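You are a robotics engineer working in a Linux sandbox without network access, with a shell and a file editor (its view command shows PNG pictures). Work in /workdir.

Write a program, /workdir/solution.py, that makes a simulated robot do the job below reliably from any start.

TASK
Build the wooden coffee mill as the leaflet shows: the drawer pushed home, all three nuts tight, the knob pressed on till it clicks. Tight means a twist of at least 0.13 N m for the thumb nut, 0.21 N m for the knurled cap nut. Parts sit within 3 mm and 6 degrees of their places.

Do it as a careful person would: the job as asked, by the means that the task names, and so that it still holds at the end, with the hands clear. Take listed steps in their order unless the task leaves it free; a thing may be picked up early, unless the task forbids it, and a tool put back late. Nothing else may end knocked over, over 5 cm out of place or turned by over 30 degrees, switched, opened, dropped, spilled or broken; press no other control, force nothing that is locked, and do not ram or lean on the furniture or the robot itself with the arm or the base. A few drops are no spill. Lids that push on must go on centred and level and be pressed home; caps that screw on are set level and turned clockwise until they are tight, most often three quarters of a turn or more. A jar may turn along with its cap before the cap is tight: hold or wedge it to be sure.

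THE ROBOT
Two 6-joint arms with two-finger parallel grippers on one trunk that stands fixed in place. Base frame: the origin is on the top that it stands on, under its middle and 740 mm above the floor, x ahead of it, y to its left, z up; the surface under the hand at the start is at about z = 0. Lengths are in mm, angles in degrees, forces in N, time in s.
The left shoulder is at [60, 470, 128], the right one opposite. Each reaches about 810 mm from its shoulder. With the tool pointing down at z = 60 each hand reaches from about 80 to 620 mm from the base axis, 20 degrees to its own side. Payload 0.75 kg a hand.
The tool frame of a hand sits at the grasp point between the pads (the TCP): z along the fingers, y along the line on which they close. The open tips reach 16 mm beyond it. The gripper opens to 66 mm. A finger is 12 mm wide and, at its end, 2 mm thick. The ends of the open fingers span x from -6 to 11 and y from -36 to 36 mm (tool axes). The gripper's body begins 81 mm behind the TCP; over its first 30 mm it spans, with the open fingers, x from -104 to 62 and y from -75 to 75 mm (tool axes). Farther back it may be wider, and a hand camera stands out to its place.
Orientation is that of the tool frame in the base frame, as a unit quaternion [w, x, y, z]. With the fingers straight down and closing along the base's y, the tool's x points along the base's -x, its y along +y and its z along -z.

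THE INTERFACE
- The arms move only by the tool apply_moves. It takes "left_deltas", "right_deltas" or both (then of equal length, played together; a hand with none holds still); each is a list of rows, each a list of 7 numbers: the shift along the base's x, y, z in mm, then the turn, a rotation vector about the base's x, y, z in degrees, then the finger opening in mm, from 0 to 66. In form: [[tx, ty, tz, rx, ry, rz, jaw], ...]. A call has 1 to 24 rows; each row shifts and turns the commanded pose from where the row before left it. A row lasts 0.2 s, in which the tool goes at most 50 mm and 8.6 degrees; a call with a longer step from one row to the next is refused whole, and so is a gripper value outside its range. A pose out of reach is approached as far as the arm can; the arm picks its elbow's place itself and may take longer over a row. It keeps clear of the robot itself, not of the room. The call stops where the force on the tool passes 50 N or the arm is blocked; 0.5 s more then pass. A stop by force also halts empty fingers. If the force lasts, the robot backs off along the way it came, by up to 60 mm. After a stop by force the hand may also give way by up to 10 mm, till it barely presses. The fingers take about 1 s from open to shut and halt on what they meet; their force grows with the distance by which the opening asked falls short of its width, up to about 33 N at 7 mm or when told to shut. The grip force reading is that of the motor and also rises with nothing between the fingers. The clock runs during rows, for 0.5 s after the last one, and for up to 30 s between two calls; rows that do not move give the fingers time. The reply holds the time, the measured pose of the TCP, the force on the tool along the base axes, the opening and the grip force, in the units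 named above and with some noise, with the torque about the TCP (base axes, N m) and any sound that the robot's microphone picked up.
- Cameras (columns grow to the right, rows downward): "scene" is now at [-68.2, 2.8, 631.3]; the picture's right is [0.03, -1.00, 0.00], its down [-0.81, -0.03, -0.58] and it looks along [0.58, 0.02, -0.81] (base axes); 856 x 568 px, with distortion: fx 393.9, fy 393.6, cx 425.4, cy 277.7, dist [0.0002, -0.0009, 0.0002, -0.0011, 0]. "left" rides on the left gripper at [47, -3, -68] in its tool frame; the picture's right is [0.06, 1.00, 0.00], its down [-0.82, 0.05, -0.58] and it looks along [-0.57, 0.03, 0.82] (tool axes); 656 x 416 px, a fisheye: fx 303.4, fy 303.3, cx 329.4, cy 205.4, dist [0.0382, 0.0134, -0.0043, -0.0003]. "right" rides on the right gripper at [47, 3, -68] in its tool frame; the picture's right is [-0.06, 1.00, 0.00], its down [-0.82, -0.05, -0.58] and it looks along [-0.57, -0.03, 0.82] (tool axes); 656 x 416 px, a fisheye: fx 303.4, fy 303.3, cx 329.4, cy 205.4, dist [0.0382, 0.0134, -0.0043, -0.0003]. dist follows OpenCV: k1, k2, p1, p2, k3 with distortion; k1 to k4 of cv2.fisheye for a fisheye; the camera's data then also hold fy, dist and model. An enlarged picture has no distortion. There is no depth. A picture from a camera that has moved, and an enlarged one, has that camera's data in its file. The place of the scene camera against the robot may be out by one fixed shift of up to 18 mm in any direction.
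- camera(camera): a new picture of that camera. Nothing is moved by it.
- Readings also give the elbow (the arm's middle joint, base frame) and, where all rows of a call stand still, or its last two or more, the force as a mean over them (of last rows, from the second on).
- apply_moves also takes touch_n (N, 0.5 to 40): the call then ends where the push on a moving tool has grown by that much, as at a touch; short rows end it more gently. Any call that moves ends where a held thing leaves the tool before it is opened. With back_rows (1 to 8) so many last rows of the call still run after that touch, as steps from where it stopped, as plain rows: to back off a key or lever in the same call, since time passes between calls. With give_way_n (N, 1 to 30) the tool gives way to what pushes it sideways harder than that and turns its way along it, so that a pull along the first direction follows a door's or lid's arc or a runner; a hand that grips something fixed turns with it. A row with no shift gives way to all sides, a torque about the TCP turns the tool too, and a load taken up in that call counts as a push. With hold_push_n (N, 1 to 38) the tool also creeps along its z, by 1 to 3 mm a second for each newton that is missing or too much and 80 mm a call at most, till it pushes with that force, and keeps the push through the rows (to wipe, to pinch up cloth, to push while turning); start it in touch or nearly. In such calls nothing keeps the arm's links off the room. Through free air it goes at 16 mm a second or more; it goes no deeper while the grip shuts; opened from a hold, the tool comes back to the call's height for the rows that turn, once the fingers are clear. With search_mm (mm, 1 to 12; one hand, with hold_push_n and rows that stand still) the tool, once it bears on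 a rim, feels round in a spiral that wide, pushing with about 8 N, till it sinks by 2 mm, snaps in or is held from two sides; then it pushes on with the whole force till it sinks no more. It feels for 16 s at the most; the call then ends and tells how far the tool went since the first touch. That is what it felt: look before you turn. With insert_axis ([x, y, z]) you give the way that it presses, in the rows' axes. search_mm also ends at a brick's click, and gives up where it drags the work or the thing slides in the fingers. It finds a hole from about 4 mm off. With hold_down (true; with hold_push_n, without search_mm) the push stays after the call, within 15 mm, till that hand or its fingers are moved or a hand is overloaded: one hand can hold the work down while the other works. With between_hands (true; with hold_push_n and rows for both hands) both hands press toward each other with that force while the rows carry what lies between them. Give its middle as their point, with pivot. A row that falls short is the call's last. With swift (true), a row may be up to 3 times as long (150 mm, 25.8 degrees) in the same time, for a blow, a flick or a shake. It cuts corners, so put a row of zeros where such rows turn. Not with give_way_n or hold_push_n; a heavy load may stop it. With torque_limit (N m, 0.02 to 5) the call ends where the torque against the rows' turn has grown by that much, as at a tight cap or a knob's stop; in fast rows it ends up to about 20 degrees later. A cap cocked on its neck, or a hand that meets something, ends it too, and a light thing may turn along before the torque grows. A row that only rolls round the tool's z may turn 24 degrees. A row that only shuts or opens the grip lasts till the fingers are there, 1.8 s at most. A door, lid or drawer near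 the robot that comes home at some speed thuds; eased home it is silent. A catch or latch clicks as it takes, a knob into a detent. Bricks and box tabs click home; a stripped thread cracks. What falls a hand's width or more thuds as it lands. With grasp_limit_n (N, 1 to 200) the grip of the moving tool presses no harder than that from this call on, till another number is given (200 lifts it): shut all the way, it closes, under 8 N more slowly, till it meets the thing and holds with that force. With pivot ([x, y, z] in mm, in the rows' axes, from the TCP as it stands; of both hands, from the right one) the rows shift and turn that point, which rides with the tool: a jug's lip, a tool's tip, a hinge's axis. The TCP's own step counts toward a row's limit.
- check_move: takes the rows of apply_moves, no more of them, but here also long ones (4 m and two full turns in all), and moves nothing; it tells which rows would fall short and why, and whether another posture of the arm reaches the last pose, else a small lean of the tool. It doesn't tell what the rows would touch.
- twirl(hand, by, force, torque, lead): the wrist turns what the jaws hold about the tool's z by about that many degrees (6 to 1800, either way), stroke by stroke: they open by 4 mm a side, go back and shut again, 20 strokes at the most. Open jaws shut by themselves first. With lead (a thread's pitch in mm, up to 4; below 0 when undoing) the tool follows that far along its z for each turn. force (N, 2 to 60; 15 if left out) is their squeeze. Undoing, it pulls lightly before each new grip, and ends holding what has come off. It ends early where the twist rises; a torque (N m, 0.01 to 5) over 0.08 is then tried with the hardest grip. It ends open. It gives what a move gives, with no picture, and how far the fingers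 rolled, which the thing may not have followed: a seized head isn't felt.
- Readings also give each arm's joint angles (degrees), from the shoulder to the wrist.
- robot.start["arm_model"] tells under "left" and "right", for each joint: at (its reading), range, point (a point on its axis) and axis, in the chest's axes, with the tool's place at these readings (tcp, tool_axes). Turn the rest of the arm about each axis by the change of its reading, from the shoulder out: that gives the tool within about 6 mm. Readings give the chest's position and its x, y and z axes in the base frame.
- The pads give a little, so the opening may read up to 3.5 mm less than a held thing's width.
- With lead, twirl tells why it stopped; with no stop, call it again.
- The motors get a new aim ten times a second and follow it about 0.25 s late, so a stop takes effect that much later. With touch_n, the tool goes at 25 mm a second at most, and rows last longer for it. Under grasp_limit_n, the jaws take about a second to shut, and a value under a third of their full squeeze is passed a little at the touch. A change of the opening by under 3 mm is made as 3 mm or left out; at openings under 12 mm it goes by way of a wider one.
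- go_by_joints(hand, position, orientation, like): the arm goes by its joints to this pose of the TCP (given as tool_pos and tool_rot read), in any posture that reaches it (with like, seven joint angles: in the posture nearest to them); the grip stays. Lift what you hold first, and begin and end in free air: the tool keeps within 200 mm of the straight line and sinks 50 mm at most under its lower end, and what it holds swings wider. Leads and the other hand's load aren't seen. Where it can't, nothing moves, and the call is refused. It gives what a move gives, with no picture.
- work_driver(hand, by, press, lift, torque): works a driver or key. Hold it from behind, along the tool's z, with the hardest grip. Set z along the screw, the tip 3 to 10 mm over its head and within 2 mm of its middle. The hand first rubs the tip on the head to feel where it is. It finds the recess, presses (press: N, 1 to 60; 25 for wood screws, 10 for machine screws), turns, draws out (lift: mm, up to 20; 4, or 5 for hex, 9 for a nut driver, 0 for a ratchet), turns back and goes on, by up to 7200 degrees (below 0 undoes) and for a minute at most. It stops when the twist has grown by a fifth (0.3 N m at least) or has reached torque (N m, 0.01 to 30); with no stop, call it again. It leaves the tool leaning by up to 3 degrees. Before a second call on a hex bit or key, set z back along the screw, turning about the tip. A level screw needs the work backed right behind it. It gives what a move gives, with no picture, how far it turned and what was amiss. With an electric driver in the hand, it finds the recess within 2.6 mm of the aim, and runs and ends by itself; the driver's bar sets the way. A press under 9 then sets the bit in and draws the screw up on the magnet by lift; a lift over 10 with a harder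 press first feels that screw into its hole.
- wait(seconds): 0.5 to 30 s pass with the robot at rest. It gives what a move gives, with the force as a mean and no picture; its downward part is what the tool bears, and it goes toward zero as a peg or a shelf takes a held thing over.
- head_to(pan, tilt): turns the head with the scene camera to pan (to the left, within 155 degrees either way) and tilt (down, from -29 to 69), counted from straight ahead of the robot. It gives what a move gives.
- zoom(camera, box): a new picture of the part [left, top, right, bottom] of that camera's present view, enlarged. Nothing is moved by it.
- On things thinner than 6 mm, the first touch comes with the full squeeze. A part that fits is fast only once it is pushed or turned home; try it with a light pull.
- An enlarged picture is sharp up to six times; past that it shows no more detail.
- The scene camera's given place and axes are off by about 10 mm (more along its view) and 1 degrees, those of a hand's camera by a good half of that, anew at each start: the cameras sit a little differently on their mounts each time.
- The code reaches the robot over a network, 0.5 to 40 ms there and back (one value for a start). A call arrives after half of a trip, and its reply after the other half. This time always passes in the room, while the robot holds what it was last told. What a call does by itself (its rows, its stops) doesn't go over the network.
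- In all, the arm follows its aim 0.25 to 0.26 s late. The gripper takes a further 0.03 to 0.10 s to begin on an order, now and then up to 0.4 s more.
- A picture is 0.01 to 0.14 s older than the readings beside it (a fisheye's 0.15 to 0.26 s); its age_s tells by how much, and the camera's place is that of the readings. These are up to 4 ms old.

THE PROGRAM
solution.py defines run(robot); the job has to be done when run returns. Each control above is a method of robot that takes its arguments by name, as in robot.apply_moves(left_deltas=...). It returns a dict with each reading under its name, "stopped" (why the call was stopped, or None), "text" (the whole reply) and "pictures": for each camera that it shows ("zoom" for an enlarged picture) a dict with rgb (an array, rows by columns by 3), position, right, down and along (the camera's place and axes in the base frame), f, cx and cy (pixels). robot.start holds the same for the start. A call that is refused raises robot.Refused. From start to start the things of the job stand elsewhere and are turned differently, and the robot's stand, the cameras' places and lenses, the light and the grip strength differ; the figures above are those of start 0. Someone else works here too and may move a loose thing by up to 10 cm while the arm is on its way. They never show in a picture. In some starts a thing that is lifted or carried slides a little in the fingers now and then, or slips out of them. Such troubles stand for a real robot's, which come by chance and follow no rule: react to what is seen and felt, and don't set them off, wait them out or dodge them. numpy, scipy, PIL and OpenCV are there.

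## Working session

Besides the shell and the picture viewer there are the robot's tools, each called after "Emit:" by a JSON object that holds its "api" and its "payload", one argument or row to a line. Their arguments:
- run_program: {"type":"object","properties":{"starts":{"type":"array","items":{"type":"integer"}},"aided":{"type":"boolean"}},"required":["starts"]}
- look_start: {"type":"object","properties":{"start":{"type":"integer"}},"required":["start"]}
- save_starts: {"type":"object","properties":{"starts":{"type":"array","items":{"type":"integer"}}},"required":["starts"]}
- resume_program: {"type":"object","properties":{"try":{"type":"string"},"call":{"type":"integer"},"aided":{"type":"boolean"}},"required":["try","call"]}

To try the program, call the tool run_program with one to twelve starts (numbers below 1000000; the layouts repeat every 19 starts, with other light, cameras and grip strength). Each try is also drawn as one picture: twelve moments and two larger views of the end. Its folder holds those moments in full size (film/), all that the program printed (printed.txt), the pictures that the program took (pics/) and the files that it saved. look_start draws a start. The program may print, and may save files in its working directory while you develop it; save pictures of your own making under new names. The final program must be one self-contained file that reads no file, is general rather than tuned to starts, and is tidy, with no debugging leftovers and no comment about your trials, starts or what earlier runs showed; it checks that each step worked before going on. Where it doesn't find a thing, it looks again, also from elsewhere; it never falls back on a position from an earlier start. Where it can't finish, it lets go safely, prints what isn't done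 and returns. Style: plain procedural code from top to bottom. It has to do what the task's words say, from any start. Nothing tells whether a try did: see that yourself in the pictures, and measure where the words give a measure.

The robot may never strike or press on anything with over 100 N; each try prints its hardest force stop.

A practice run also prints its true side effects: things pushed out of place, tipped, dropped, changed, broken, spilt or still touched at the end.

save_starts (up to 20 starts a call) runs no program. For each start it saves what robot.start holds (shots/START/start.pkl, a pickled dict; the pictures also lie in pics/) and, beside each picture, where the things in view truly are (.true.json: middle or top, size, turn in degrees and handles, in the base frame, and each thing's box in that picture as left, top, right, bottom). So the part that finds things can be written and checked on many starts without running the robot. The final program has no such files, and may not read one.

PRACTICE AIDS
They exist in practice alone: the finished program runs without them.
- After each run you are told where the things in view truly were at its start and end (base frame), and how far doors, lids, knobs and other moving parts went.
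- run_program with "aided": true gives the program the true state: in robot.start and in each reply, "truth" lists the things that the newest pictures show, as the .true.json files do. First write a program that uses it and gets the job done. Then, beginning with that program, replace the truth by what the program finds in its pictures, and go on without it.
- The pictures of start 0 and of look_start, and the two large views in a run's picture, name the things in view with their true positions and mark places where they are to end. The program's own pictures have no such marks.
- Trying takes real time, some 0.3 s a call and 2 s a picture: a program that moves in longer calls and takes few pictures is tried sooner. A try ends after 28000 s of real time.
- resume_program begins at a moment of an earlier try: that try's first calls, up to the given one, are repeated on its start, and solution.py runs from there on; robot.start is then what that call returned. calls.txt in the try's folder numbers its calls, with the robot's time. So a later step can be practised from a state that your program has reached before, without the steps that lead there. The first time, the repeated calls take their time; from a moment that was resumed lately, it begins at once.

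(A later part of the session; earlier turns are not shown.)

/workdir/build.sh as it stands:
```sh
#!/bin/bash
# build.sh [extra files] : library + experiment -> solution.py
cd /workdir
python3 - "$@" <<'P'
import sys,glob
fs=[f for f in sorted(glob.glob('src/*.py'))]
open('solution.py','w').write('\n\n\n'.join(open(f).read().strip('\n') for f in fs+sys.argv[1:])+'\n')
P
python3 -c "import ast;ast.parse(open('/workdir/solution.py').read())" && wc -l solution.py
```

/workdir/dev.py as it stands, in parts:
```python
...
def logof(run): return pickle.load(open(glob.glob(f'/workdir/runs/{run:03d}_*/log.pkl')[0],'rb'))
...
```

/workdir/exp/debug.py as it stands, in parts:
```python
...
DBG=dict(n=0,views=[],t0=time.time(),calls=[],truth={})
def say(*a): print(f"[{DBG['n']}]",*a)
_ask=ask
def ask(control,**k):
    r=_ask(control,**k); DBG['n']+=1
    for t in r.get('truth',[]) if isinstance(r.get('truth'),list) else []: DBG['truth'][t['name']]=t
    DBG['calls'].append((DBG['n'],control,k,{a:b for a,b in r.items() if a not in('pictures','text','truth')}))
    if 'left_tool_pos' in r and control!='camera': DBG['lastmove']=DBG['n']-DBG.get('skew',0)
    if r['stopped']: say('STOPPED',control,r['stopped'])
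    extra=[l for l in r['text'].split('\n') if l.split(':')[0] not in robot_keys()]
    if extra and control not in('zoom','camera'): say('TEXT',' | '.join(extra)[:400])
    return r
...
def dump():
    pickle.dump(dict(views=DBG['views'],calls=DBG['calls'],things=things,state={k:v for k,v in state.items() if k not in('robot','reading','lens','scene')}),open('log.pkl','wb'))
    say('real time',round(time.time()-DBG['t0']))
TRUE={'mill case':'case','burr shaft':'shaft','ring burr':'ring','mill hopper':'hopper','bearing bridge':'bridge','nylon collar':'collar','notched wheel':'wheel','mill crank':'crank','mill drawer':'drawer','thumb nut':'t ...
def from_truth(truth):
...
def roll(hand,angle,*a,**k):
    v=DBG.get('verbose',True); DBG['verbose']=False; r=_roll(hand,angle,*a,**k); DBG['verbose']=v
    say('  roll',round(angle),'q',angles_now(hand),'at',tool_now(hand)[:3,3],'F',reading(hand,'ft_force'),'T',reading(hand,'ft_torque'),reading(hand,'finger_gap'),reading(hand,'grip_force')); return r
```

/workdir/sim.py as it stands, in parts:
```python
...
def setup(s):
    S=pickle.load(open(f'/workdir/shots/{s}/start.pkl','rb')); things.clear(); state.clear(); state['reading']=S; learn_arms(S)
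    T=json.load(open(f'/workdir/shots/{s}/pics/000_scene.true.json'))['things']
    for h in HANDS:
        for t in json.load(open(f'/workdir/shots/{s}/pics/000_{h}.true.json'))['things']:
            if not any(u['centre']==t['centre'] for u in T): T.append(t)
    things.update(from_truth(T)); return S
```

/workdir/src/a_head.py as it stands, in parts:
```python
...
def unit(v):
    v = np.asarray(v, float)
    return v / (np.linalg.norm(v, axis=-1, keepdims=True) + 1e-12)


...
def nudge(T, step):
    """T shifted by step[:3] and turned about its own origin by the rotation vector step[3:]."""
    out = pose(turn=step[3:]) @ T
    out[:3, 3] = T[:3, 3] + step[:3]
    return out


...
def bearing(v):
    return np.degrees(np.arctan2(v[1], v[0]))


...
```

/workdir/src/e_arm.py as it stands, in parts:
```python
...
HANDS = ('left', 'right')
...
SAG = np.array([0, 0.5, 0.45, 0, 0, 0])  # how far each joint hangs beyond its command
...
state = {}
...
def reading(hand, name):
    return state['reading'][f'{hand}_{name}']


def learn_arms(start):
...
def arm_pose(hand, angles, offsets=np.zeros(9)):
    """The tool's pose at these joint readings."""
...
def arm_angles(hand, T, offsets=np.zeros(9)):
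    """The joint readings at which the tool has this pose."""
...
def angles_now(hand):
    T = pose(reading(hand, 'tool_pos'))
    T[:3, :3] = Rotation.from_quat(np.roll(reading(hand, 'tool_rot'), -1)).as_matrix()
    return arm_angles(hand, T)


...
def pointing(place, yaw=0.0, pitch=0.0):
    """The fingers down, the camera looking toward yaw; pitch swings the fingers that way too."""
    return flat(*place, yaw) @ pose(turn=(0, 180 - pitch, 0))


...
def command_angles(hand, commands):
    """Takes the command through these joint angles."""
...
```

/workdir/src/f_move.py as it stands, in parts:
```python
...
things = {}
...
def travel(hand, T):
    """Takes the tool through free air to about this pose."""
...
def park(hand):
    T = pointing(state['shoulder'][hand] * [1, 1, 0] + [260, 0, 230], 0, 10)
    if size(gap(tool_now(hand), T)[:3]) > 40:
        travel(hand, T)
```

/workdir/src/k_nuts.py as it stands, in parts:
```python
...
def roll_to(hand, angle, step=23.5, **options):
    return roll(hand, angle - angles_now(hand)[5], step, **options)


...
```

```bash
cd /workdir && cat dev.py sim.py lv.py dump.py
```

```text
import json,pickle,glob,sys,time
from PIL import Image
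for f in sorted(glob.glob('/workdir/src/*.py')): exec(compile(open(f).read(),f,'exec'))
np.set_printoptions(precision=2,suppress=True,linewidth=200)
def load(path):
    path=path.replace('.png','')
    p=json.load(open(path+'.json')); p['rgb']=np.array(Image.open(path+'.png').convert('RGB')); return as_view(p)
def rp(run,n):
    return load(glob.glob(f'/workdir/runs/{run:03d}_*/pics/{n:03d}_*.png')[0])
def draw(view,items,others=(),gamma=0.6,k=1,crop=False):
    im=(255*(view['rgb']/255.)**gamma).astype(np.uint8)
    im=cv2.resize(im,None,fx=k,fy=k,interpolation=cv2.INTER_CUBIC); allp=[]
    for j,(solids,T) in enumerate(items):
        oth=list(others)+[s for i,(ss,TT) in enumerate(items) if i!=j for s in placed(ss,TT)]
        P,Tn=visible_edges(solids,T,view,oth)
        for u in (project(view,carry(T,P))+.5)*k-.5:
            cv2.circle(im,(int(u[0]*16),int(u[1]*16)),14,[(255,0,255),(0,255,255),(255,0,0),(0,255,0)][j%4],-1,cv2.LINE_AA,4); allp.append(u)
    if crop and allp:
        a=np.maximum(np.min(allp,0)-25,0).astype(int);b=(np.max(allp,0)+25).astype(int); im=im[a[1]:b[1],a[0]:b[0]]
    return im
def tile(ims,out='m.png',cols=3,w=640):
    ims=[cv2.resize(i,None,fx=w/max(i.shape[:2]),fy=w/max(i.shape[:2]),interpolation=cv2.INTER_AREA if max(i.shape[:2])>w else cv2.INTER_CUBIC) for i in ims]
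    H=max(i.shape[0] for i in ims); rows=(len(ims)+cols-1)//cols
    M=np.zeros((H*rows,w*cols,3),np.uint8)
    for n,i in enumerate(ims): M[(n//cols)*H:(n//cols)*H+i.shape[0],(n%cols)*w:(n%cols)*w+i.shape[1]]=i[:,:w]
    Image.fromarray(M).save(out)
def shift_search(solids,T,view,mm,blur_mm=0.6,others=(),top=4):
    P,Tn=visible_edges(solids,T,view,others)
    sc=pixels_per_mm(view,carry(T,P.mean(0))); st=max(1,len(P)//250); px,nm=edge_pixels(view,T,P[::st],Tn[::st])
    g=np.arange(-mm,mm+.01,blur_mm*1.5)*sc
    G=np.stack(np.meshgrid(g,g),-1)
    s=agreement(view,px[None,None]+G[:,:,None],nm,blur_mm*sc).mean(-1)
    pk=np.argwhere(s==ndimage.maximum_filter(s,5)); pk=pk[np.argsort(-s[tuple(pk.T)])][:top]
    c=carry(T,P.mean(0)); out=[]
    for i,j in pk:
        a=view['at']; d=carry(inv(a),c); d2=d+np.r_[G[i,j]/view['f']*d[2],0]
        w=np.cross(unit(d),unit(d2)); out.append(a@pose(turn=np.degrees(w))@inv(a)@T)
    return out
def locate(solids,T,view,mm=25,blur=0.8,spread=(20,20,20,4,4,4)):
    r=[(*refine(solids,c,[view],spread,reaches=(5,3,2,1.2,.7,.4)),0) for c in shift_search(solids,T,view,mm,blur)]
    return max(r,key=lambda x:x[1])
def fitshape(make,par,free,obs,reaches=(2,1.2,.8,.5,.4,.3),sig=3.):
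    """obs: list of [views,T]; joint fit of shape and poses"""
    par=dict(par); p0=dict(par); n=len(free)
    for reach in reaches:
      for it in range(2):
        base=make(par); pert=[make(dict(par,**{k:par[k]+1e-3})) for k in free]
        H=np.zeros((n+6*len(obs),)*2); g=np.zeros(len(H)); data=[]
        for o,(views,T) in enumerate(obs):
          for v in views:
            eye=carry(inv(T),v['at'][:3,3]); Cn,P,Tn,sh=edge_points(base,eye)
            k=sh&in_frame(v,project(v,carry(T,P)))&~hidden(base,Cn,eye)
            px,nm=edge_pixels(v,T,P[k],Tn[k]); sc=pixels_per_mm(v,carry(T,P[k].mean(0)))
            m,w=nearest_edges(v,px,nm,reach*sc); J=np.zeros((k.sum(),len(H)))
            for i,s in enumerate(pert):
                Q=edge_points(s,eye)[1]
                if len(Q)==len(P): J[:,i]=np.clip(((project(v,carry(T,Q[k]))-px)*nm).sum(1)/1e-3,-2*sc,2*sc)
            for i,s in enumerate(np.eye(6)): J[:,n+6*o+i]=((project(v,carry(nudge(T,.01*s),P[k]))-px)*nm).sum(1)/.01
            data.append((J,m,w,np.full(len(m),max(reach*sc,3)/3)))
        J,m,w,wd=[np.concatenate(x) for x in zip(*data)]
        pr=np.r_[np.full(n,1/sig**2),np.tile([.01,.01,.01,.05,.05,.05],len(obs))]; x=np.zeros(len(H))
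        for _ in range(4):
            t=w/(1+((m-J@x)/wd)**2)**2/(2*wd)**2; H=(J.T*t)@J+np.diag(pr)
            x=np.linalg.solve(H,(J.T*t)@m+pr*np.r_[[p0[k]-par[k] for k in free],np.zeros(6*len(obs))])
        for i,k in enumerate(free): par[k]+=x[i]
        for o in range(len(obs)): obs[o][1]=nudge(obs[o][1],x[n+6*o:n+6*o+6])
    sd=np.sqrt(np.diag(np.linalg.inv(H)))
    print(' '.join(f'{k}={par[k]:.2f}({sd[i]:.2f})' for i,k in enumerate(free)))
    return par
def logof(run): return pickle.load(open(glob.glob(f'/workdir/runs/{run:03d}_*/log.pkl')[0],'rb'))
def zooms(run): return sorted(glob.glob(f'/workdir/runs/{run:03d}_*/pics/*_zoom.png'),key=lambda s:int(s.split('/')[-1].split('_')[0]))
def logview(v):
    rgb=cv2.imdecode(v['jpg'],cv2.IMREAD_UNCHANGED)
    return dict(v,rgb=rgb,tone=np.sqrt(rgb.astype(np.float32)+4),layers={},screens=placed(pair(SCREENS,v['gap']),v['tool']))
exec(open('/workdir/dev.py').read())
import copy
_d=open('/workdir/exp/debug.py').read()
exec(_d[_d.index('TRUE='):_d.index('def begin')])
def setup(s):
    S=pickle.load(open(f'/workdir/shots/{s}/start.pkl','rb')); things.clear(); state.clear(); state['reading']=S; learn_arms(S)
    T=json.load(open(f'/workdir/shots/{s}/pics/000_scene.true.json'))['things']
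    for h in HANDS:
        for t in json.load(open(f'/workdir/shots/{s}/pics/000_{h}.true.json'))['things']:
            if not any(u['centre']==t['centre'] for u in T): T.append(t)
    things.update(from_truth(T)); return S
# lv.py run n1 n2 ... : draws logged views with their fits
exec(open('dev.py').read())
run=int(sys.argv[1]); ns=[int(a) for a in sys.argv[2:] if a.isdigit()]; raw='raw' in sys.argv
L=logof(run); ims=[]
for v in L['views']:
    if v['n'] in ns:
        V=logview(v); items=[] if raw else [(SHAPES.get(k,SHAPES['case']),T) for k,T,s,T0 in v['fits']]
        im=draw(V,items,k=max(1,900/V['rgb'].shape[1])); cv2.putText(im,str(v['n']),(5,25),0,.8,(255,255,0),2); ims.append(im)
c=1 if len(ims)==1 else 2 if len(ims)<=6 else 3
tile(ims,cols=c,w=1000 if c==1 else 800 if c==2 else 600)
import json,pickle,numpy as np
T={}
for s in range(19):
    st=pickle.load(open(f'shots/{s}/start.pkl','rb'))
    th={}
    for c in ['scene','left','right']:
        for t in json.load(open(f'shots/{s}/pics/000_{c}.true.json'))['things']:
            th[(t['name'],tuple(t['centre']))]=t
    p=st['pictures']['scene']
    print(s,'cam',p['position'],p['f'],p['rgb'].shape,st['head pan, tilt'],'L',st['left_tool_pos'],'R',st['right_tool_pos'],'sh',st['arm_model']['left']['point'][1],st['arm_model']['right']['point'][1],st['chest position'], st['pictures']['left']['f'],st['pictures']['left']['rgb'].shape)
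    for t in th.values(): T.setdefault(t['name'],[]).append((s,t))
for n,l in T.items():
    print(n,set(tuple(t['size']) for s,t in l))
    print('  ',' | '.join(f"{s}:{int(t['centre'][0])},{int(t['centre'][1])},{int(t['centre'][2])} y{int(t['yaw'])}"+(f" t{t['tilt']}" if t['tilt'] else '') for s,t in l))
```

```bash
cd /workdir && grep -v CHECKPOINT runs/018_start2/printed.txt | cut -c1-190 | sed -n 22,140p; tail -5 runs/018_start2/calls.txt | cut -c1-200; ls runs/019_start2
```

```text
[260]   move left 4 cmd [ 0.71  0.29 -1.91] got [ 0.1 -0.   0. ] at [293.02  29.51 169.55] F [ 1.6 -4.6 13.9] gap 20.5 
[261]   move left 2 cmd [ 0.19 -2.74 11.48] got [-0.1 -0.1  0. ] at [292.92  29.41 169.55] F [-6.4 13.3 -2. ] gap 20.5 
[261] height 6.541952968068017
[263] fit thumb nut share 0.48 moved [-0.    0.06  0.13  0.76  0.31 -0.27] 0.2s
[263] fit mix share 0.55 moved [-0.02  0.14 -0.24 -0.02  0.08  0.15] 0.2s
[263] rel [-0.12 -0.34  6.88  0.36  0.    0.  ]
[264]   roll 312 q [-62.5   40.66  49.15   1.84  89.79 162.42] at [292.93  29.2  168.67] F [-1.9, 1.9, -1.1] T [0.07, 0.48, 0.02] 20.2 32.9
[265]   move left 3 cmd [0. 0. 0.] got [0.19 0.01 0.06] at [293.12  29.21 168.73] F [-4.4  9.3 -2.9] gap 32.3 
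[266]   roll -326 q [ -62.61   40.67   49.26    2.2    89.24 -162.27] at [293.92  28.   168.05] F [4.1, -6.1, 3.3] T [0.16, 0.19, 0.04] 32.3 0.1
[268] fit mix share 0.57 moved [ 2.14  1.6  -1.06  0.06  0.1   3.54] 0.2s
[268] fit thumb nut share 0.52 moved [-0.29 -0.29 -0.23  0.04  0.47 21.63] 0.2s
[268] share 0.5223485842003414 [-0.28 -0.3   5.78  0.04  0.47 21.63]
[268] off [ 1.1  -2.09  2.69 -0.92 -1.39  0.01]
[269]   move left 2 cmd [ 0.21  1.08 -5.38] got [-1.28  2.88 -3.93] at [292.65  30.88 164.13] F [-6.8 14.1 -5.4] gap 32.3 
[270]   move left 2 cmd [-0.58  0.28 -0.09] got [ 0.3   0.4  -0.42] at [292.95  31.28 163.71] F [-7.1 13.9 -4.3] gap 32.3 
[270] off [ 0.12  1.19 -1.65  1.07  0.08  0.23]
[271]   move left 3 cmd [0. 0. 0.] got [-0.   -0.69  0.61] at [292.95  30.58 164.32] F [-3.2  6.5 -0.7] gap 21.8 {'grasp_limit_n': 12}
[272]   roll 325 q [-62.47  42.18  47.54   1.7   92.01 162.49] at [292.14  30.29 163.82] F [-2.2, 3.1, 0.6] T [-0.06, -0.2, 0.02] 21.6 10.0
[273]   move left 3 cmd [0. 0. 0.] got [-0.  0. -0.] at [292.14  30.29 163.81] F [-3.3  5.3 -0.3] gap 32.6 
[274]   roll -326 q [ -62.49   42.14   47.58    1.81   91.89 -162.27] at [292.44  30.19 163.91] F [-4.6, 9.1, -2.8] T [0.08, 0.01, -0.01] 32.6 0.0
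[276] fit mix share 0.57 moved [ 1.19  0.48  1.47  0.06 -0.08  0.37] 0.2s
[276] fit thumb nut share 0.58 moved [-0.3  -0.09 -0.34  0.11  0.2  26.19] 0.2s
[276] share 0.5797271022143315 [-0.31 -0.1   4.77  0.11  0.2  26.19]
[276] off [-1.22 -0.11 -2.86  1.07  0.08 -0.  ]
[277]   move left 2 cmd [1.08 1.85 5.42] got [ 3.44 -0.66 -3.32] at [295.88  29.53 160.59] F [  8.8 -17.3   3.3] gap 32.6 
[278]   move left 3 cmd [-3.48  0.22  4.62] got [-2.63  1.53  3.47] at [293.26  31.06 164.06] F [ 3.7 -6.  -2.5] gap 32.6 
[279]   move left 2 cmd [ 2.25 -2.33  2.89] got [-0.   -0.39  1.51] at [293.25  30.67 165.57] F [-0.8  1.8 -3.7] gap 32.6 
[280]   move left 2 cmd [  0.75   0.07 -11.51] got [ 2.01 -0.31  0.3 ] at [295.26  30.37 165.87] F [-6.7 13.7 -4.9] gap 32.6 
[280] off [ 1.61  0.07 -0.89  0.16  0.08 -0.16]
[281]   move left 3 cmd [0. 0. 0.] got [-1.91 -1.19 -0.49] at [293.35  29.18 165.38] F [-6.7 11.1 -0.5] gap 22.0 {'grasp_limit_n': 12}
[282]   roll 325 q [-62.33  42.06  47.53   1.48  91.5  162.11] at [293.34  28.98 164.86] F [-5.2, 10.3, 0.3] T [-0.01, 0.04, 0.02] 22.0 10.0
[283]   move left 3 cmd [0. 0. 0.] got [0.   0.1  0.01] at [293.35  29.08 164.86] F [-5.8  8.5 -3.4] gap 32.1 
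[284]   roll -326 q [ -62.29   41.84   47.82    1.54   91.1  -162.57] at [293.95  28.98 165.26] F [1.8, -3.9, 2.9] T [0.02, 0.07, 0.0] 32.1 0.1
[286] fit mix share 0.58 moved [ 1.13  0.53 -0.36  0.02 -0.04  1.38] 0.2s
[286] fit thumb nut share 0.54 moved [-0.18 -0.2  -0.48  0.17  0.07  5.34] 0.2s
[286] share 0.5353386311868983 [-0.18 -0.21  3.73  0.17  0.07  5.34]
[286] off [ 0.27 -1.14 -1.1   0.19 -0.07 -0.  ]
[287]   move left 3 cmd [0. 0. 0.] got [-0.5  -0.5  -0.09] at [293.44  28.48 165.17] F [ 4.3 -8.7  4.9] gap 22.4 {'grasp_limit_n': 12}
[288]   roll 326 q [-62.34  42.    47.73   1.54  91.11 162.24] at [293.74  28.48 164.36] F [-3.0, 5.8, -0.2] T [0.34, -0.07, 0.04] 22.4 9.8
[289]   move left 3 cmd [0. 0. 0.] got [-0. -0. -0.] at [293.74  28.48 164.36] F [-1.   0.4  0.2] gap 32.3 
[290]   roll -326 q [ -62.32   41.95   47.81    1.46   91.21 -162.37] at [293.35  28.98 164.36] F [-2.0, 3.3, 0.3] T [-0.06, 0.03, -0.05] 32.3 0.0
[292] fit mix share 0.56 moved [-4.27 -2.59  0.12 -0.05  0.15 -4.58] 0.2s
[292] fit thumb nut share 0.54 moved [-0.3  -0.05 -0.67  0.11 -0.11  8.45] 0.2s
[292] share 0.5369804113626313 [-0.28 -0.05  2.64  0.11 -0.11  8.45]
[292] off [-0.03 -0.59 -2.57  0.33  0.1   0.  ]
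[293]   move left 2 cmd [-0.1   2.32  5.14] got [ 0.63  1.46 -4.5 ] at [293.97  30.43 159.86] F [  8.7 -16.6   2.4] gap 32.3 
[294]   move left 3 cmd [-1.38 -3.36 10.15] got [-0.13 -1.65  6.32] at [293.85  28.78 166.18] F [ 0.9 -1.2 -5.4] gap 32.3 
[295]   move left 2 cmd [  2.07  -0.85 -14.66] got [ 0.1 -0.   0. ] at [293.95  28.78 166.18] F [-4.3 10.1 -1.9] gap 32.3 
[295] off [ 0.57 -0.79 -0.75 -0.14 -0.1   0.24]
[296]   move left 3 cmd [0. 0. 0.] got [-0.3  -0.6  -0.81] at [293.64  28.18 165.37] F [-6.8 11.  -0.3] gap 22.0 {'grasp_limit_n': 12}
[297]   roll 326 q [-62.24  42.22  47.26   1.4   91.53 162.81] at [294.15  28.38 164.87] F [1.1, -3.0, 4.2] T [0.36, 0.0, 0.02] 21.8 9.9
[298]   move left 3 cmd [0. 0. 0.] got [ 0.4  -1.1   0.01] at [294.55  27.28 164.88] F [-0.8  0.9  1. ] gap 32.8 
[299]   roll -326 q [ -62.31   42.24   47.36    1.5    91.27 -162.67] at [294.24  27.78 164.17] F [-4.7, 8.8, -2.1] T [-0.06, 0.07, 0.02] 32.8 0.0
[301] fit mix share 0.57 moved [ 2.76  1.47  0.15  0.01 -0.23  3.48] 0.2s
[301] fit thumb nut share 0.53 moved [-0.18 -0.42 -0.06 -0.08  0.22 14.8 ] 0.2s
[301] share 0.5287258738186754 [-0.2  -0.42  2.35 -0.08  0.22 14.8 ]
[301] off [ 1.38 -1.7  -2.74  0.26  0.02 -0.  ]
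[302]   move left 2 cmd [-2.58  2.86  5.29] got [-1.79  1.08 -2.58] at [292.46  28.86 161.58] F [  9.  -17.    3.6] gap 32.8 
[303]   move left 2 cmd [0.77 1.29 4.64] got [0.89 0.82 2.98] at [293.35  29.67 164.56] F [  7.1 -12.3  -0.8] gap 32.8 
[304]   move left 2 cmd [  1.32  -3.28 -11.54] got [ 0.1  0.6 -0. ] at [293.45  30.27 164.56] F [-6.  14.1 -5.2] gap 32.8 
[304] off [ 0.59  0.79 -2.35  0.19 -0.07  0.17]
[305]   move left 3 cmd [0. 0. 0.] got [-0.4 -0.1 -0. ] at [293.05  30.17 164.56] F [-8.  15.1  0. ] gap 20.9 {'grasp_limit_n': 12}
[306]   roll 326 q [-62.43  41.92  47.96   1.66  91.35 162.62] at [292.64  29.78 163.84] F [-6.4, 12.9, 0.5] T [-0.1, -0.17, -0.04] 20.9 9.7
[307]   move left 3 cmd [0. 0. 0.] got [ 0.3  -0.8   0.01] at [292.94  28.98 163.85] F [-3.7  6.  -0.9] gap 31.9 
[308]   roll -326 q [ -62.32   41.97   47.7     1.55   91.09 -162.37] at [293.94  28.38 164.76] F [-2.8, 3.4, -0.1] T [-0.17, -0.06, -0.01] 31.9 0.0
[310] fit mix share 0.58 moved [-0.75 -0.22 -0.31 -0.05  0.12 -1.2 ] 0.2s
[310] fit thumb nut share 0.53 moved [-0.25 -0.33 -0.16  0.12  0.32 -8.67] 0.2s
[310] share 0.534667025517869 [-0.25 -0.33  1.35  0.12  0.32 -8.67]
[310] off [ 0.64 -1.58 -1.82  0.19 -0.08 -0.  ]
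[311]   move left 2 cmd [-0.76  3.29  4.37] got [-0.98  1.37 -4.41] at [292.96  29.75 160.35] F [  7.9 -16.1   3.4] gap 31.9 
[312]   move left 2 cmd [0.38 0.13 5.04] got [1.71 1.19 2.82] at [294.67  30.95 163.17] F [  7.5 -13.8   0.2] gap 31.9 
[313]   move left 2 cmd [-2.39 -3.51  6.15] got [-1.92 -1.07  2.71] at [292.75  29.88 165.88] F [ 2.  -2.9 -5. ] gap 31.9 
[314]   move left 2 cmd [  2.16   0.31 -14.26] got [-0.  -0.1  0.1] at [292.75  29.78 165.98] F [-0.7  2.   1.7] gap 31.9 
[314] off [-0.56 -0.18 -0.61 -0.06 -0.02 -0.08]
[315]   move left 3 cmd [0. 0. 0.] got [ 0.3  -0.1   0.01] at [293.05  29.68 165.99] F [-0.9  1.9  1.1] gap 21.8 {'grasp_limit_n': 12}
[316] STOPPED apply_moves stopped in row 13 (left hand): the torque grew by the amount asked; the commanded pose is now the measured one
[316] TEXT stopped in row 13 (left hand): the torque grew by the amount asked; the commanded pose is now the measured one
[316]   roll 325 q [-62.62  41.89  47.77   1.02  91.    94.79] at [290.02  26.3  165.11] F [-0.2, -1.0, -0.8] T [0.19, -0.03, -0.02] 21.6 9.5
[316] real time 398
312 449.3 s apply_moves
313 450.2 s apply_moves
314 451.1 s apply_moves
315 453.0 s apply_moves
316 456.5 s apply_moves
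calls.txt
cp357.pkl
film
film.png
log.pkl
pics
printed.txt
solution.py
```

```bash
cd /workdir && cat > an15.py <<'E'
exec(open('sim.py').read())
def leads(run,s,more=()):
    S=setup(s); out=[]
    cmd={h:arm_pose(h,angles_now(h)-SAG) for h in HANDS}; prev={h:angles_now(h) for h in HANDS}
    calls=logof(run)['calls']
    for r2,at in more: calls=[c for c in calls if c[0]<=at]+logof(r2)['calls']
    for n,control,k,r in calls:
        if control!='apply_moves': continue
        state['reading']=r
        for h in HANDS:
            if h+'_deltas' in k:
                qs=[arm_angles(h,cmd[h])]
                for row in k[h+'_deltas']: cmd[h]=nudge(cmd[h],np.array(row[:6])); qs.append(arm_angles(h,cmd[h]))
                q=angles_now(h)
                if r['stopped']: cmd[h]=arm_pose(h,q)
                else: out.append((n,h,q,qs[-1]-q,q-prev[h],qs[-1]-qs[max(0,len(qs)-4)],r[h+'_finger_gap']))
                prev[h]=q
    return out
o=leads(17,2,[(18,238)])
u,f,l=state['links']; print(state['links'])
for j in range(5):
  for h in HANDS:
    for sg in (1,-1):
        rows=[]
        for n,hh,q,ld,dq,dc,g in o:
            if hh==h and dq[j]*sg>0.25 and dc[j]*sg>0:
                a=np.radians([q[1],q[1]+q[2],q[1]+q[2]+q[4]]); s=np.sin(a)
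                load=[0,s[0]*u*1.0+s[1]*f*.7+s[2]*l*.2, s[1]*f*.7+s[2]*l*.2,0,s[2]*l*.2][j]
                rows.append((load,ld[j]))
        R=np.array(rows)
        if len(R)>3:
            p=np.polyfit(R[:,0],R[:,1],1) if j in(1,2,4) else [0,np.median(R[:,1])]
            print(j,h,sg,len(R),'load',np.percentile(R[:,0],[5,50,95]),'lead at',np.polyval(p,np.percentile(R[:,0],[5,50,95])),'res',np.percentile(R[:,1]-np.polyval(p,R[:,0]),[10,90]))
E
python3 an15.py
```

```text
(305.8761023682629, 300.02093260304355, 199.7286659445759)
0 left 1 21 load [0. 0. 0.] lead at [0.15 0.15 0.15] res [-0.44  0.29]
0 left -1 23 load [0. 0. 0.] lead at [-0.1 -0.1 -0.1] res [-0.3   0.25]
0 right 1 9 load [0. 0. 0.] lead at [-0.06 -0.06 -0.06] res [-0.18  0.32]
0 right -1 31 load [0. 0. 0.] lead at [-0.44 -0.44 -0.44] res [-0.3   0.85]
1 left 1 41 load [179.36 383.57 434.77] lead at [ 0.15 -0.3  -0.42] res [-0.39  0.34]
1 left -1 25 load [137.57 387.52 421.42] lead at [-0.49 -2.05 -2.26] res [-0.36  0.36]
1 right 1 38 load [249.75 324.02 396.66] lead at [ 0.73  0.32 -0.09] res [-0.29  0.27]
1 right -1 16 load [139.58 277.89 397.81] lead at [-0.37 -0.98 -1.52] res [-0.37  0.3 ]
2 left 1 51 load [170.65 211.02 227.  ] lead at [0.28 0.19 0.15] res [-0.51  0.52]
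2 left -1 24 load [181.18 209.65 225.92] lead at [-0.64 -0.85 -0.97] res [-0.69  0.62]
2 right 1 27 load [141.26 217.24 220.47] lead at [-0.3   0.02  0.03] res [-0.5   0.48]
2 right -1 30 load [165.45 182.83 219.62] lead at [-1.13 -1.03 -0.8 ] res [-0.38  0.48]
3 left 1 30 load [0. 0. 0.] lead at [0.06 0.06 0.06] res [-0.18  0.64]
3 left -1 28 load [0. 0. 0.] lead at [-0.21 -0.21 -0.21] res [-0.31  0.26]
3 right 1 26 load [0. 0. 0.] lead at [-0.17 -0.17 -0.17] res [-0.48  0.48]
3 right -1 24 load [0. 0. 0.] lead at [-0.41 -0.41 -0.41] res [-0.21  0.38]
4 left 1 22 load [-6.63  6.62 17.81] lead at [-0.16 -0.17 -0.18] res [-0.25  0.26]
4 left -1 66 load [-7.47  9.67 18.4 ] lead at [-0.41 -0.44 -0.46] res [-0.39  0.31]
4 right 1 18 load [-7.38  6.88 11.61] lead at [-0.72 -0.48 -0.4 ] res [-0.42  0.48]
4 right -1 39 load [-13.76   7.34  11.18] lead at [-0.69 -0.63 -0.61] res [-0.54  0.49]
```

```bash
cd /workdir && grep -l "go_by_joints\|check_move" exp/*.py; grep -n "go_by_joints\|check_move" exp/*.py | head; grep -h -A3 -i "go_by\|by joints" runs/*/printed.txt | head -20; cat runs/00[1-6]*/calls.txt | awk '{print $4}' | sort | uniq -c
```

```text
    635 apply_moves
     15 camera
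      1 head_to
     15 wait
    146 zoom
```

```bash
cd /workdir && python3 - <<'E'
s=open('exp/debug.py').read()
s=s.replace("    r=_ask(control,**k); DBG['n']+=1\n","    t=time.time(); r=_ask(control,**k); DBG['n']+=1; DBG.setdefault('times',[]).append((DBG['n'],control,time.time()-t,r.get('clock')))\n")
s=s.replace("calls=DBG['calls'],","calls=DBG['calls'],times=DBG.get('times'),")
s=s.replace("say('real time',round(time.time()-DBG['t0']))","say('real time',round(time.time()-DBG['t0']),{c:(sum(t[1]==c for t in DBG['times']),round(sum(t[2] for t in DBG['times'] if t[1]==c))) for c in {t[1] for t in DBG.get('times',[])}},'began',time.strftime('%X',time.gmtime(DBG['t0'])))")
open('exp/debug.py','w').write(s)
E
cat > exp/e18.py <<'E'
def run(robot):
  try:
    state.update(robot=robot,reading=robot.start); learn_arms(robot.start)
    things.update(from_truth(robot.start['truth'])); DBG['verbose']=False
    r=robot.check_move(left_deltas=[[0,0,0,0,0,0,66]]); print(r)
    r=robot.check_move(left_deltas=[[900,0,0,0,0,0,66]]); print(r)
    out=[]
    for hand in HANDS:
        a=angles_now(hand); T=state['command'][hand]
        r=ask('go_by_joints',hand=hand,position=T[:3,3].tolist(),orientation=np.roll(Rotation.from_matrix(T[:3,:3]).as_quat(),1).tolist(),like=reading(hand,'joint angles'))
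        say('gbj',angles_now(hand)-a,r['clock'])
    for hand in HANDS: park(hand)
    for hand in HANDS:
        sh=state['shoulder'][hand]; d=unit(([230,0,0]-sh)*[1,1,0])
        for far in (250,380,490):
            travel(hand,pointing(sh*[1,1,0]+d*far+230*Z,bearing(d)))
            c=arm_angles(hand,state['command'][hand]); u=np.array([1,1,1,1,1,1.])
            res=[]
            for a,b in ((0,-3),(-3,1.5)):
                command_angles(hand,[c+u*t for t in np.linspace(a,b,7)[1:]]); res.append(c+u*b-angles_now(hand))
            say(hand,far,angles_now(hand),'centre',(res[0]+res[1])/2,'half',(res[1]-res[0])/2)
        travel(hand,pointing(sh*[1,1,0]+d*330+230*Z,bearing(d)))
        for ang in (-150,0,150,0): roll_to(hand,ang)
        park(hand)
  finally: dump()
E
./build.sh exp/debug.py exp/e18.py
```

```text
1455 solution.py
```

Emit:
{"api": "run_program", "payload": {
  "starts": [2,3,4],
  "aided": true
}}

```text
start 2: the program ran to its end; ended at 71 s after 36 calls; force stops 0; side effects: none; picture: runs/020_start2/film.png
truly, at the start (base frame, mm): mill case middle [353.0, 4.0, 73.0], turned -104.0 degrees; burr shaft middle [165.0, 131.0, 50.0], turned -166.0 degrees; ring burr middle [410.0, 223.0, 4.0], turned 71.0 degrees; mill hopper middle [357.0, 414.0, 20.0], turned 90.0 degrees; bearing bridge middle [154.0, -39.0, 0.0], turned 97.0 degrees; nylon collar middle [210.0, 58.0, 1.0], turned -100.0 degrees; notched wheel middle [513.0, 77.0, -1.0], turned -146.0 degrees; mill crank middle [339.0, -300.0, 7.0], turned 158.0 degrees; mill drawer middle [103.0, -203.0, 15.0], turned -112.0 degrees; thumb nut middle [534.0, 230.0, 1.0], turned 40.0 degrees; thumb nut middle [348.0, 243.0, 1.0], turned -163.0 degrees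; knurled cap nut middle [534.0, -91.0, 4.0], turned -149.0 degrees; crank knob middle [231.0, -362.0, 9.0], turned -105.0 degrees; shaft block middle [431.0, 149.0, 3.0], turned -88.0 degrees; leaflet middle [671.0, 9.0, 127.0], turned -89.0 degrees
truly, at the end (base frame, mm): mill case middle [353.0, 4.0, 73.0], turned -104.0 degrees; burr shaft middle [165.0, 131.0, 50.0], turned -166.0 degrees; ring burr middle [410.0, 223.0, 4.0], turned 71.0 degrees; mill hopper middle [357.0, 414.0, 20.0], turned 90.0 degrees; bearing bridge middle [154.0, -39.0, 0.0], turned 97.0 degrees; nylon collar middle [210.0, 58.0, 1.0], turned -100.0 degrees; notched wheel middle [513.0, 77.0, -1.0], turned -146.0 degrees; mill crank middle [339.0, -300.0, 7.0], turned 158.0 degrees; mill drawer middle [103.0, -203.0, 15.0], turned -112.0 degrees; thumb nut middle [534.0, 230.0, 1.0], turned 40.0 degrees; thumb nut middle [348.0, 243.0, 1.0], turned -163.0 degrees; knurled cap nut middle [534.0, -91.0, 4.0], turned -149.0 degrees; crank knob middle [231.0, -362.0, 9.0], turned -105.0 degrees; shaft block middle [431.0, 149.0, 3.0], turned -88.0 degrees
'size': [30.0, 30.0, 38.0], 'yaw': -105.0, 'tilt': 82, 'foot_top_z': [-9.0, 26.0]}, {'name': 'shaft block', 'centre': [431.0, 149.0, 3.0], 'size': [54.0, 54.0, 16.0], 'yaw': -88.0, 'tilt': 0, 'foot_top_z': [-5.0, 11.0]}, {'name': 'leaflet', 'centre': [671.0, 9.0, 127.0], 'size': [420.0, 193.0, 265.0], 'yaw': -89.0, 'tilt': 0, 'foot_top_z': [-5.0, 260.0]}], 'pictures': {}}
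[1] gbj [ 0.01  0.02 -0.02  0.07 -0.08  0.01] 0.8
[2] gbj [-0.02 -0.05  0.15  0.04 -0.35 -0.12] 1.5
[7] left 250 [-68.88  -7.64 100.1    1.24  91.67   1.55] centre [ 0.01 -0.27 -0.54 -0.12 -0.28  0.06] half [ 0.12  0.23  0.47  0.27  0.23 -0.01]
[10] left 380 [-68.77  17.07  74.54   1.17  92.2    1.35] centre [ 0.03 -0.74 -0.72 -0.05  0.17  0.03] half [0.   0.55 0.42 0.29 0.24 0.02]
[13] left 490 [-68.85  42.42  37.05   1.13 104.86   1.1 ] centre [ 0.09 -0.83 -1.04 -0.07  0.24  0.12] half [ 0.01  0.44  1.13  0.36 -0.25  0.19]
[15]   roll -150 q [ -70.24    5.4    85.2    -0.15   89.46 -149.04] at [170.7 160.8 229.6] F [3.1, -8.2, 2.5] T [0.13, -0.08, -0.02] 66.0 0.0
[16]   roll 149 q [-70.2    5.24  85.38   0.07  89.28  -0.89] at [171.5 161.4 229.6] F [1.2, -2.8, 1.4] T [0.19, 0.05, 0.0] 66.0 0.1
[17]   roll 151 q [-70.16   5.3   85.31   0.    89.38 150.33] at [171.5 161.4 229.6] F [2.1, -7.4, 2.1] T [0.24, 0.01, 0.02] 66.0 0.1
[18]   roll -150 q [-70.17   5.3   85.34  -0.09  89.3    0.45] at [171.2 161.1 229.5] F [1.3, -2.8, 1.4] T [0.25, -0.02, -0.02] 66.0 0.1
[22] right 250 [ 71.55  -7.86 100.28   1.4   91.39   1.42] centre [-0.   -0.34 -0.56  0.04 -0.13 -0.04] half [0.19 0.52 0.32 0.14 0.36 0.02]
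[25] right 380 [71.3  17.18 73.98  1.09 92.46  1.36] centre [-0.05 -1.02 -0.2   0.12  0.02 -0.08] half [0.25 0.74 0.46 0.19 0.15 0.13]
[28] right 490 [ 71.51  42.55  36.68   0.95 104.92   1.36] centre [-0.14 -1.46  0.28  0.2  -0.35 -0.12] half [0.14 0.93 0.2  0.27 0.26 0.17]
[30]   roll -150 q [  70.02    5.56   85.27   -0.09   89.1  -149.96] at [ 173.1 -159.9  228.4] F [3.5, 10.3, 4.4] T [-0.24, -0.04, 0.0] 66.0 0.1
[31]   roll 150 q [70.04  5.51 85.31 -0.16 89.14 -0.42] at [ 173.1 -160.3  228.4] F [0.2, 3.3, -0.8] T [0.21, -0.17, -0.01] 66.0 0.0
[32]   roll 150 q [ 69.97   5.5   85.29   0.    89.21 149.99] at [ 172.9 -160.4  228.6] F [2.3, 7.4, -0.2] T [0.09, 0.05, -0.02] 66.0 0.1
[33]   roll -150 q [69.87  5.47 85.26 -0.03 89.42  0.39] at [ 173.3 -161.3  228.9] F [1.0, 4.9, 0.9] T [-0.25, 0.0, 0.04] 66.0 0.1
[34] real time 40 {'apply_moves': (32, 38), 'go_by_joints': (2, 1)} began 07:50:07

start 3: the program ran to its end; ended at 67 s after 36 calls; force stops 0; side effects: none; picture: runs/020_start3/film.png
truly, at the start (base frame, mm): mill case middle [258.0, 25.0, 74.0], turned -90.0 degrees; burr shaft middle [417.0, 13.0, 52.0], turned 77.0 degrees; ring burr middle [237.0, 299.0, 5.0], turned -114.0 degrees; mill hopper middle [137.0, 293.0, 21.0], turned 180.0 degrees; bearing bridge middle [79.0, 187.0, 1.0], turned 23.0 degrees; nylon collar middle [334.0, -123.0, 2.0], turned -49.0 degrees; notched wheel middle [107.0, 61.0, 0.0], turned 146.0 degrees; mill crank middle [257.0, -133.0, 8.0], turned 82.0 degrees; mill drawer middle [71.0, -280.0, 16.0], turned -117.0 degrees; thumb nut middle [335.0, 352.0, 2.0], turned -8.0 degrees; thumb nut middle [448.0, 93.0, 2.0], turned 152.0 degrees; knurled cap nut middle [81.0, -39.0, 5.0],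 turned -59.0 degrees; crank knob middle [121.0, -104.0, 10.0], turned 164.0 degrees; shaft block middle [346.0, 171.0, 4.0], turned -80.0 degrees
truly, at the end (base frame, mm): mill case middle [258.0, 25.0, 74.0], turned -90.0 degrees; burr shaft middle [417.0, 13.0, 52.0], turned 77.0 degrees; ring burr middle [237.0, 299.0, 5.0], turned -114.0 degrees; mill hopper middle [137.0, 293.0, 21.0], turned 180.0 degrees; bearing bridge middle [79.0, 187.0, 1.0], turned 23.0 degrees; nylon collar middle [334.0, -123.0, 2.0], turned -49.0 degrees; notched wheel middle [107.0, 61.0, 0.0], turned 146.0 degrees; mill crank middle [257.0, -133.0, 8.0], turned 82.0 degrees; mill drawer middle [71.0, -280.0, 16.0], turned -117.0 degrees; thumb nut middle [335.0, 352.0, 2.0], turned -8.0 degrees; thumb nut middle [448.0, 93.0, 2.0], turned 152.0 degrees; knurled cap nut middle [81.0, -39.0, 5.0], turned -59.0 degrees; crank knob middle [121.0, -104.0, 10.0], turned 164.0 degrees; shaft block middle [346.0, 171.0, 4.0], turned -80.0 degrees
 'centre': [81.0, -39.0, 5.0], 'size': [22.0, 22.0, 19.0], 'yaw': -59.0, 'tilt': 0, 'foot_top_z': [-4.0, 15.0]}, {'name': 'crank knob', 'centre': [121.0, -104.0, 10.0], 'size': [30.0, 30.0, 38.0], 'yaw': 164.0, 'tilt': 82, 'foot_top_z': [-8.0, 28.0]}, {'name': 'shaft block', 'centre': [346.0, 171.0, 4.0], 'size': [54.0, 54.0, 16.0], 'yaw': -80.0, 'tilt': 0, 'foot_top_z': [-4.0, 12.0]}], 'pictures': {}}
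[1] gbj [0. 0. 0. 0. 0. 0.] 0.8
[2] gbj [0. 0. 0. 0. 0. 0.] 1.5
[7] left 250 [-68.67  -7.6  100.13   1.44  91.31   1.43] centre [-0.05 -0.43 -0.63 -0.03  0.03  0.05] half [-0.01  0.35  0.55  0.2   0.25 -0.09]
[10] left 380 [-68.82  17.03  74.23   1.33  92.52   1.31] centre [-0.1  -0.78 -0.35  0.01 -0.1  -0.11] half [0.19 0.64 0.36 0.06 0.2  0.2 ]
[13] left 490 [-68.69  42.27  37.35   1.14 104.71   1.26] centre [-0.14 -1.16 -0.41  0.13 -0.21 -0.15] half [0.11 0.94 0.2  0.14 0.33 0.3 ]
[15]   roll -150 q [ -70.22    5.5    85.1    -0.11   89.36 -149.83] at [171.  160.  229.7] F [1.7, -4.3, 1.6] T [-0.2, 0.02, 0.0] 66.0 0.1
[16]   roll 150 q [-70.19   5.41  85.2   -0.12  89.17  -0.55] at [171.2 159.9 229.7] F [3.2, -6.3, 0.5] T [-0.18, -0.13, -0.01] 66.0 0.0
[17]   roll 151 q [-70.21   5.47  85.15   0.09  89.31 149.77] at [171.7 160.3 229.6] F [2.7, -7.9, 2.4] T [0.08, 0.14, 0.0] 66.0 0.1
[18]   roll -150 q [-70.17   5.35  85.21  -0.09  89.38   0.71] at [171.1 160.8 230. ] F [0.8, -3.2, -0.8] T [-0.25, -0.17, -0.01] 66.0 0.2
[22] right 250 [ 71.84  -7.68 100.02   1.09  91.42   1.55] centre [-0.05 -0.38 -0.53  0.12  0.08 -0.08] half [-0.07  0.38  0.56  0.26  0.1  -0.08]
[25] right 380 [71.14 17.18 74.16  1.44 92.57  1.2 ] centre [ 0.17 -0.88 -0.36 -0.06 -0.11  0.16] half [0.16 0.6  0.45 0.04 0.15 0.04]
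[28] right 490 [ 71.62  42.38  37.44   1.07 104.68   1.33] centre [-0.12 -1.15 -0.58  0.14  0.06  0.01] half [-0.    0.8   0.29  0.19  0.07  0.07]
[30]   roll -150 q [  70.1     5.44   85.27   -0.18   89.14 -149.3 ] at [ 172.6 -160.3  229.1] F [4.0, 10.3, 3.1] T [-0.24, 0.06, 0.02] 66.0 0.1
[31]   roll 149 q [70.02  5.42 85.26 -0.19 89.45 -1.26] at [ 172.7 -161.5  229.3] F [-0.2, 0.1, -3.3] T [0.2, -0.14, 0.0] 66.0 0.2
[32]   roll 151 q [ 70.     5.39  85.3   -0.15  89.25 150.18] at [ 172.9 -161.   229.3] F [2.0, 4.7, 0.2] T [0.19, 0.04, -0.01] 66.0 0.0
[33]   roll -150 q [70.    5.38 85.28  0.07 89.43  0.61] at [ 172.  -161.3  229.4] F [1.2, 5.6, 1.5] T [-0.19, 0.02, 0.0] 66.0 0.1
[34] real time 38 {'apply_moves': (32, 37), 'go_by_joints': (2, 1)} began 07:50:06

start 4: the program ran to its end; ended at 70 s after 36 calls; force stops 0; side effects: none; picture: runs/020_start4/film.png
truly, at the start (base frame, mm): mill case middle [283.0, 98.0, 70.0], turned -109.0 degrees; burr shaft middle [378.0, -143.0, 48.0], turned 95.0 degrees; ring burr middle [350.0, 287.0, 2.0], turned -151.0 degrees; mill hopper middle [502.0, 252.0, 17.0], turned 163.0 degrees; bearing bridge middle [88.0, 93.0, -3.0], turned -30.0 degrees; nylon collar middle [143.0, -343.0, -1.0], turned -37.0 degrees; notched wheel middle [94.0, -219.0, -3.0], turned -13.0 degrees; mill crank middle [316.0, -104.0, 5.0], turned 66.0 degrees; mill drawer middle [459.0, -283.0, 12.0], turned 57.0 degrees; thumb nut middle [512.0, 99.0, -1.0], turned -123.0 degrees; thumb nut middle [267.0, 303.0, -1.0], turned 131.0 degrees; knurled cap nut middle [330.0, -296.0, 2.0], turned -113.0 degrees; crank knob middle [156.0, -136.0, 6.0], turned 92.0 degrees; shaft block middle [443.0, 166.0, 0.0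], turned -97.0 degrees; leaflet middle [657.0, 39.0, 125.0], turned -97.0 degrees
truly, at the end (base frame, mm): mill case middle [283.0, 98.0, 70.0], turned -109.0 degrees; burr shaft middle [378.0, -143.0, 48.0], turned 95.0 degrees; ring burr middle [350.0, 287.0, 2.0], turned -151.0 degrees; mill hopper middle [502.0, 252.0, 17.0], turned 163.0 degrees; bearing bridge middle [88.0, 93.0, -3.0], turned -30.0 degrees; nylon collar middle [143.0, -343.0, -1.0], turned -37.0 degrees; notched wheel middle [94.0, -219.0, -3.0], turned -13.0 degrees; mill crank middle [316.0, -104.0, 5.0], turned 66.0 degrees; mill drawer middle [459.0, -283.0, 12.0], turned 57.0 degrees; thumb nut middle [512.0, 99.0, -1.0], turned -123.0 degrees; thumb nut middle [267.0, 303.0, -1.0], turned 131.0 degrees; knurled cap nut middle [330.0, -296.0, 2.0], turned -113.0 degrees; crank knob middle [156.0, -136.0, 6.0], turned 92.0 degrees; shaft block middle [443.0, 166.0, 0.0], turned -97.0 degrees
, 'size': [30.0, 30.0, 38.0], 'yaw': 92.0, 'tilt': 82, 'foot_top_z': [-11.0, 24.0]}, {'name': 'shaft block', 'centre': [443.0, 166.0, 0.0], 'size': [54.0, 54.0, 16.0], 'yaw': -97.0, 'tilt': 0, 'foot_top_z': [-8.0, 8.0]}, {'name': 'leaflet', 'centre': [657.0, 39.0, 125.0], 'size': [420.0, 193.0, 265.0], 'yaw': -97.0, 'tilt': 0, 'foot_top_z': [-8.0, 257.0]}], 'pictures': {}}
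[1] gbj [ 0.03 -0.02  0.03 -0.07 -0.1   0.01] 0.8
[2] gbj [ 0.01 -0.08  0.11 -0.02 -0.19  0.01] 1.5
[7] left 250 [-68.77  -7.66 100.14   1.19  91.34   1.65] centre [-0.08 -0.31 -0.67 -0.02  0.15 -0.07] half [0.13 0.29 0.54 0.24 0.15 0.02]
[10] left 380 [-68.93  17.13  73.97   1.42  92.75   1.2 ] centre [ 0.03 -0.76 -0.34 -0.16 -0.14  0.08] half [0.19 0.52 0.59 0.16 0.09 0.11]
[13] left 490 [-68.7   42.48  36.99   1.24 104.92   1.27] centre [-0.06 -1.07 -0.68  0.07  0.01  0.06] half [ 0.05  0.63  0.8   0.1  -0.08  0.08]
[15]   roll -150 q [ -70.32    5.15   85.56   -0.04   89.41 -149.45] at [169.9 162.  229.1] F [-0.3, -1.0, -1.4] T [0.22, 0.04, -0.04] 66.1 0.1
[16]   roll 149 q [-70.27   5.15  85.55  -0.07  89.39  -0.64] at [170.1 162.  229.1] F [-1.1, 0.9, -3.8] T [-0.26, -0.09, -0.03] 66.1 0.0
[17]   roll 151 q [-70.23   5.16  85.58   0.    89.26 149.76] at [170.7 161.8 228.9] F [2.3, -5.3, 1.4] T [0.23, 0.06, -0.01] 66.1 0.1
[18]   roll -150 q [-70.23   5.13  85.6   -0.07  89.37   0.55] at [170.3 162.2 229. ] F [-1.4, 4.5, -5.7] T [-0.26, -0.02, 0.0] 66.1 0.0
[22] right 250 [ 71.58  -7.79 100.07   1.42  91.37   1.46] centre [ 0.04 -0.33 -0.55 -0.07 -0.01  0.13] half [0.1  0.44 0.48 0.23 0.29 0.01]
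[25] right 380 [71.34 16.74 74.69  1.15 92.27  1.24] centre [ 0.01 -0.66 -0.74  0.02  0.06 -0.05] half [0.13 0.81 0.27 0.22 0.33 0.22]
[28] right 490 [ 71.4   41.95  37.94   1.45 104.19   1.02] centre [ 0.01 -0.9  -0.95 -0.15  0.34  0.16] half [0.08 1.01 0.08 0.12 0.35 0.23]
[30]   roll -150 q [  70.07    5.36   85.13   -0.25   89.45 -149.81] at [ 172.8 -161.2  230.1] F [3.3, 8.7, 3.5] T [-0.23, 0.09, 0.01] 66.1 0.0
[31]   roll 150 q [69.99  5.32 85.18 -0.13 89.32 -0.79] at [ 172.9 -161.   230.1] F [3.7, 10.0, 4.3] T [-0.25, 0.04, 0.0] 66.1 0.0
[32]   roll 151 q [ 70.05   5.3   85.19  -0.08  89.29 150.08] at [ 172.4 -160.8  230.1] F [3.2, 6.6, 3.2] T [-0.28, 0.08, -0.01] 66.1 0.1
[33]   roll -150 q [70.08  5.35 85.15 -0.13 89.32  0.85] at [ 172.5 -160.7  230.1] F [1.2, 5.4, 0.5] T [0.21, -0.05, 0.02] 66.1 0.1
[34] real time 40 {'go_by_joints': (2, 1), 'apply_moves': (32, 39)} began 07:50:07
```

```bash
cd /workdir && head -2 runs/020_start2/printed.txt | cut -c1-500
```

```text
{'stopped': None, 'text': 'every row is in reach', 'every row is in reach': '', 'truth': [{'name': 'mill case', 'centre': [353.0, 4.0, 73.0], 'size': [136.0, 128.0, 156.0], 'yaw': -104.0, 'tilt': 0, 'foot_top_z': [-5.0, 151.0]}, {'name': 'burr shaft', 'centre': [165.0, 131.0, 50.0], 'size': [30.0, 30.0, 111.0], 'yaw': -166.0, 'tilt': 0, 'foot_top_z': [-5.0, 106.0]}, {'name': 'ring burr', 'centre': [410.0, 223.0, 4.0], 'size': [44.0, 53.0, 19.0], 'yaw': 71.0, 'tilt': 0, 'foot_top_z': [-5.0, 14.0]
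{'stopped': None, 'text': 'left hand would fall short: row 1 (row 1: the arm is stretched; short by 724.0 mm and 0.0 degrees; no clear posture reaches the last pose from here)', 'left hand would fall short': 'row 1 (row 1: the arm is stretched; short by 724.0 mm and 0.0 degrees; no clear posture reaches the last pose from here)', 'truth': [{'name': 'mill case', 'centre': [353.0, 4.0, 73.0], 'size': [136.0, 128.0, 156.0], 'yaw': -104.0, 'tilt': 0, 'foot_top_z': [-5.0, 151.0]}, {'name': 'burr shaf
```

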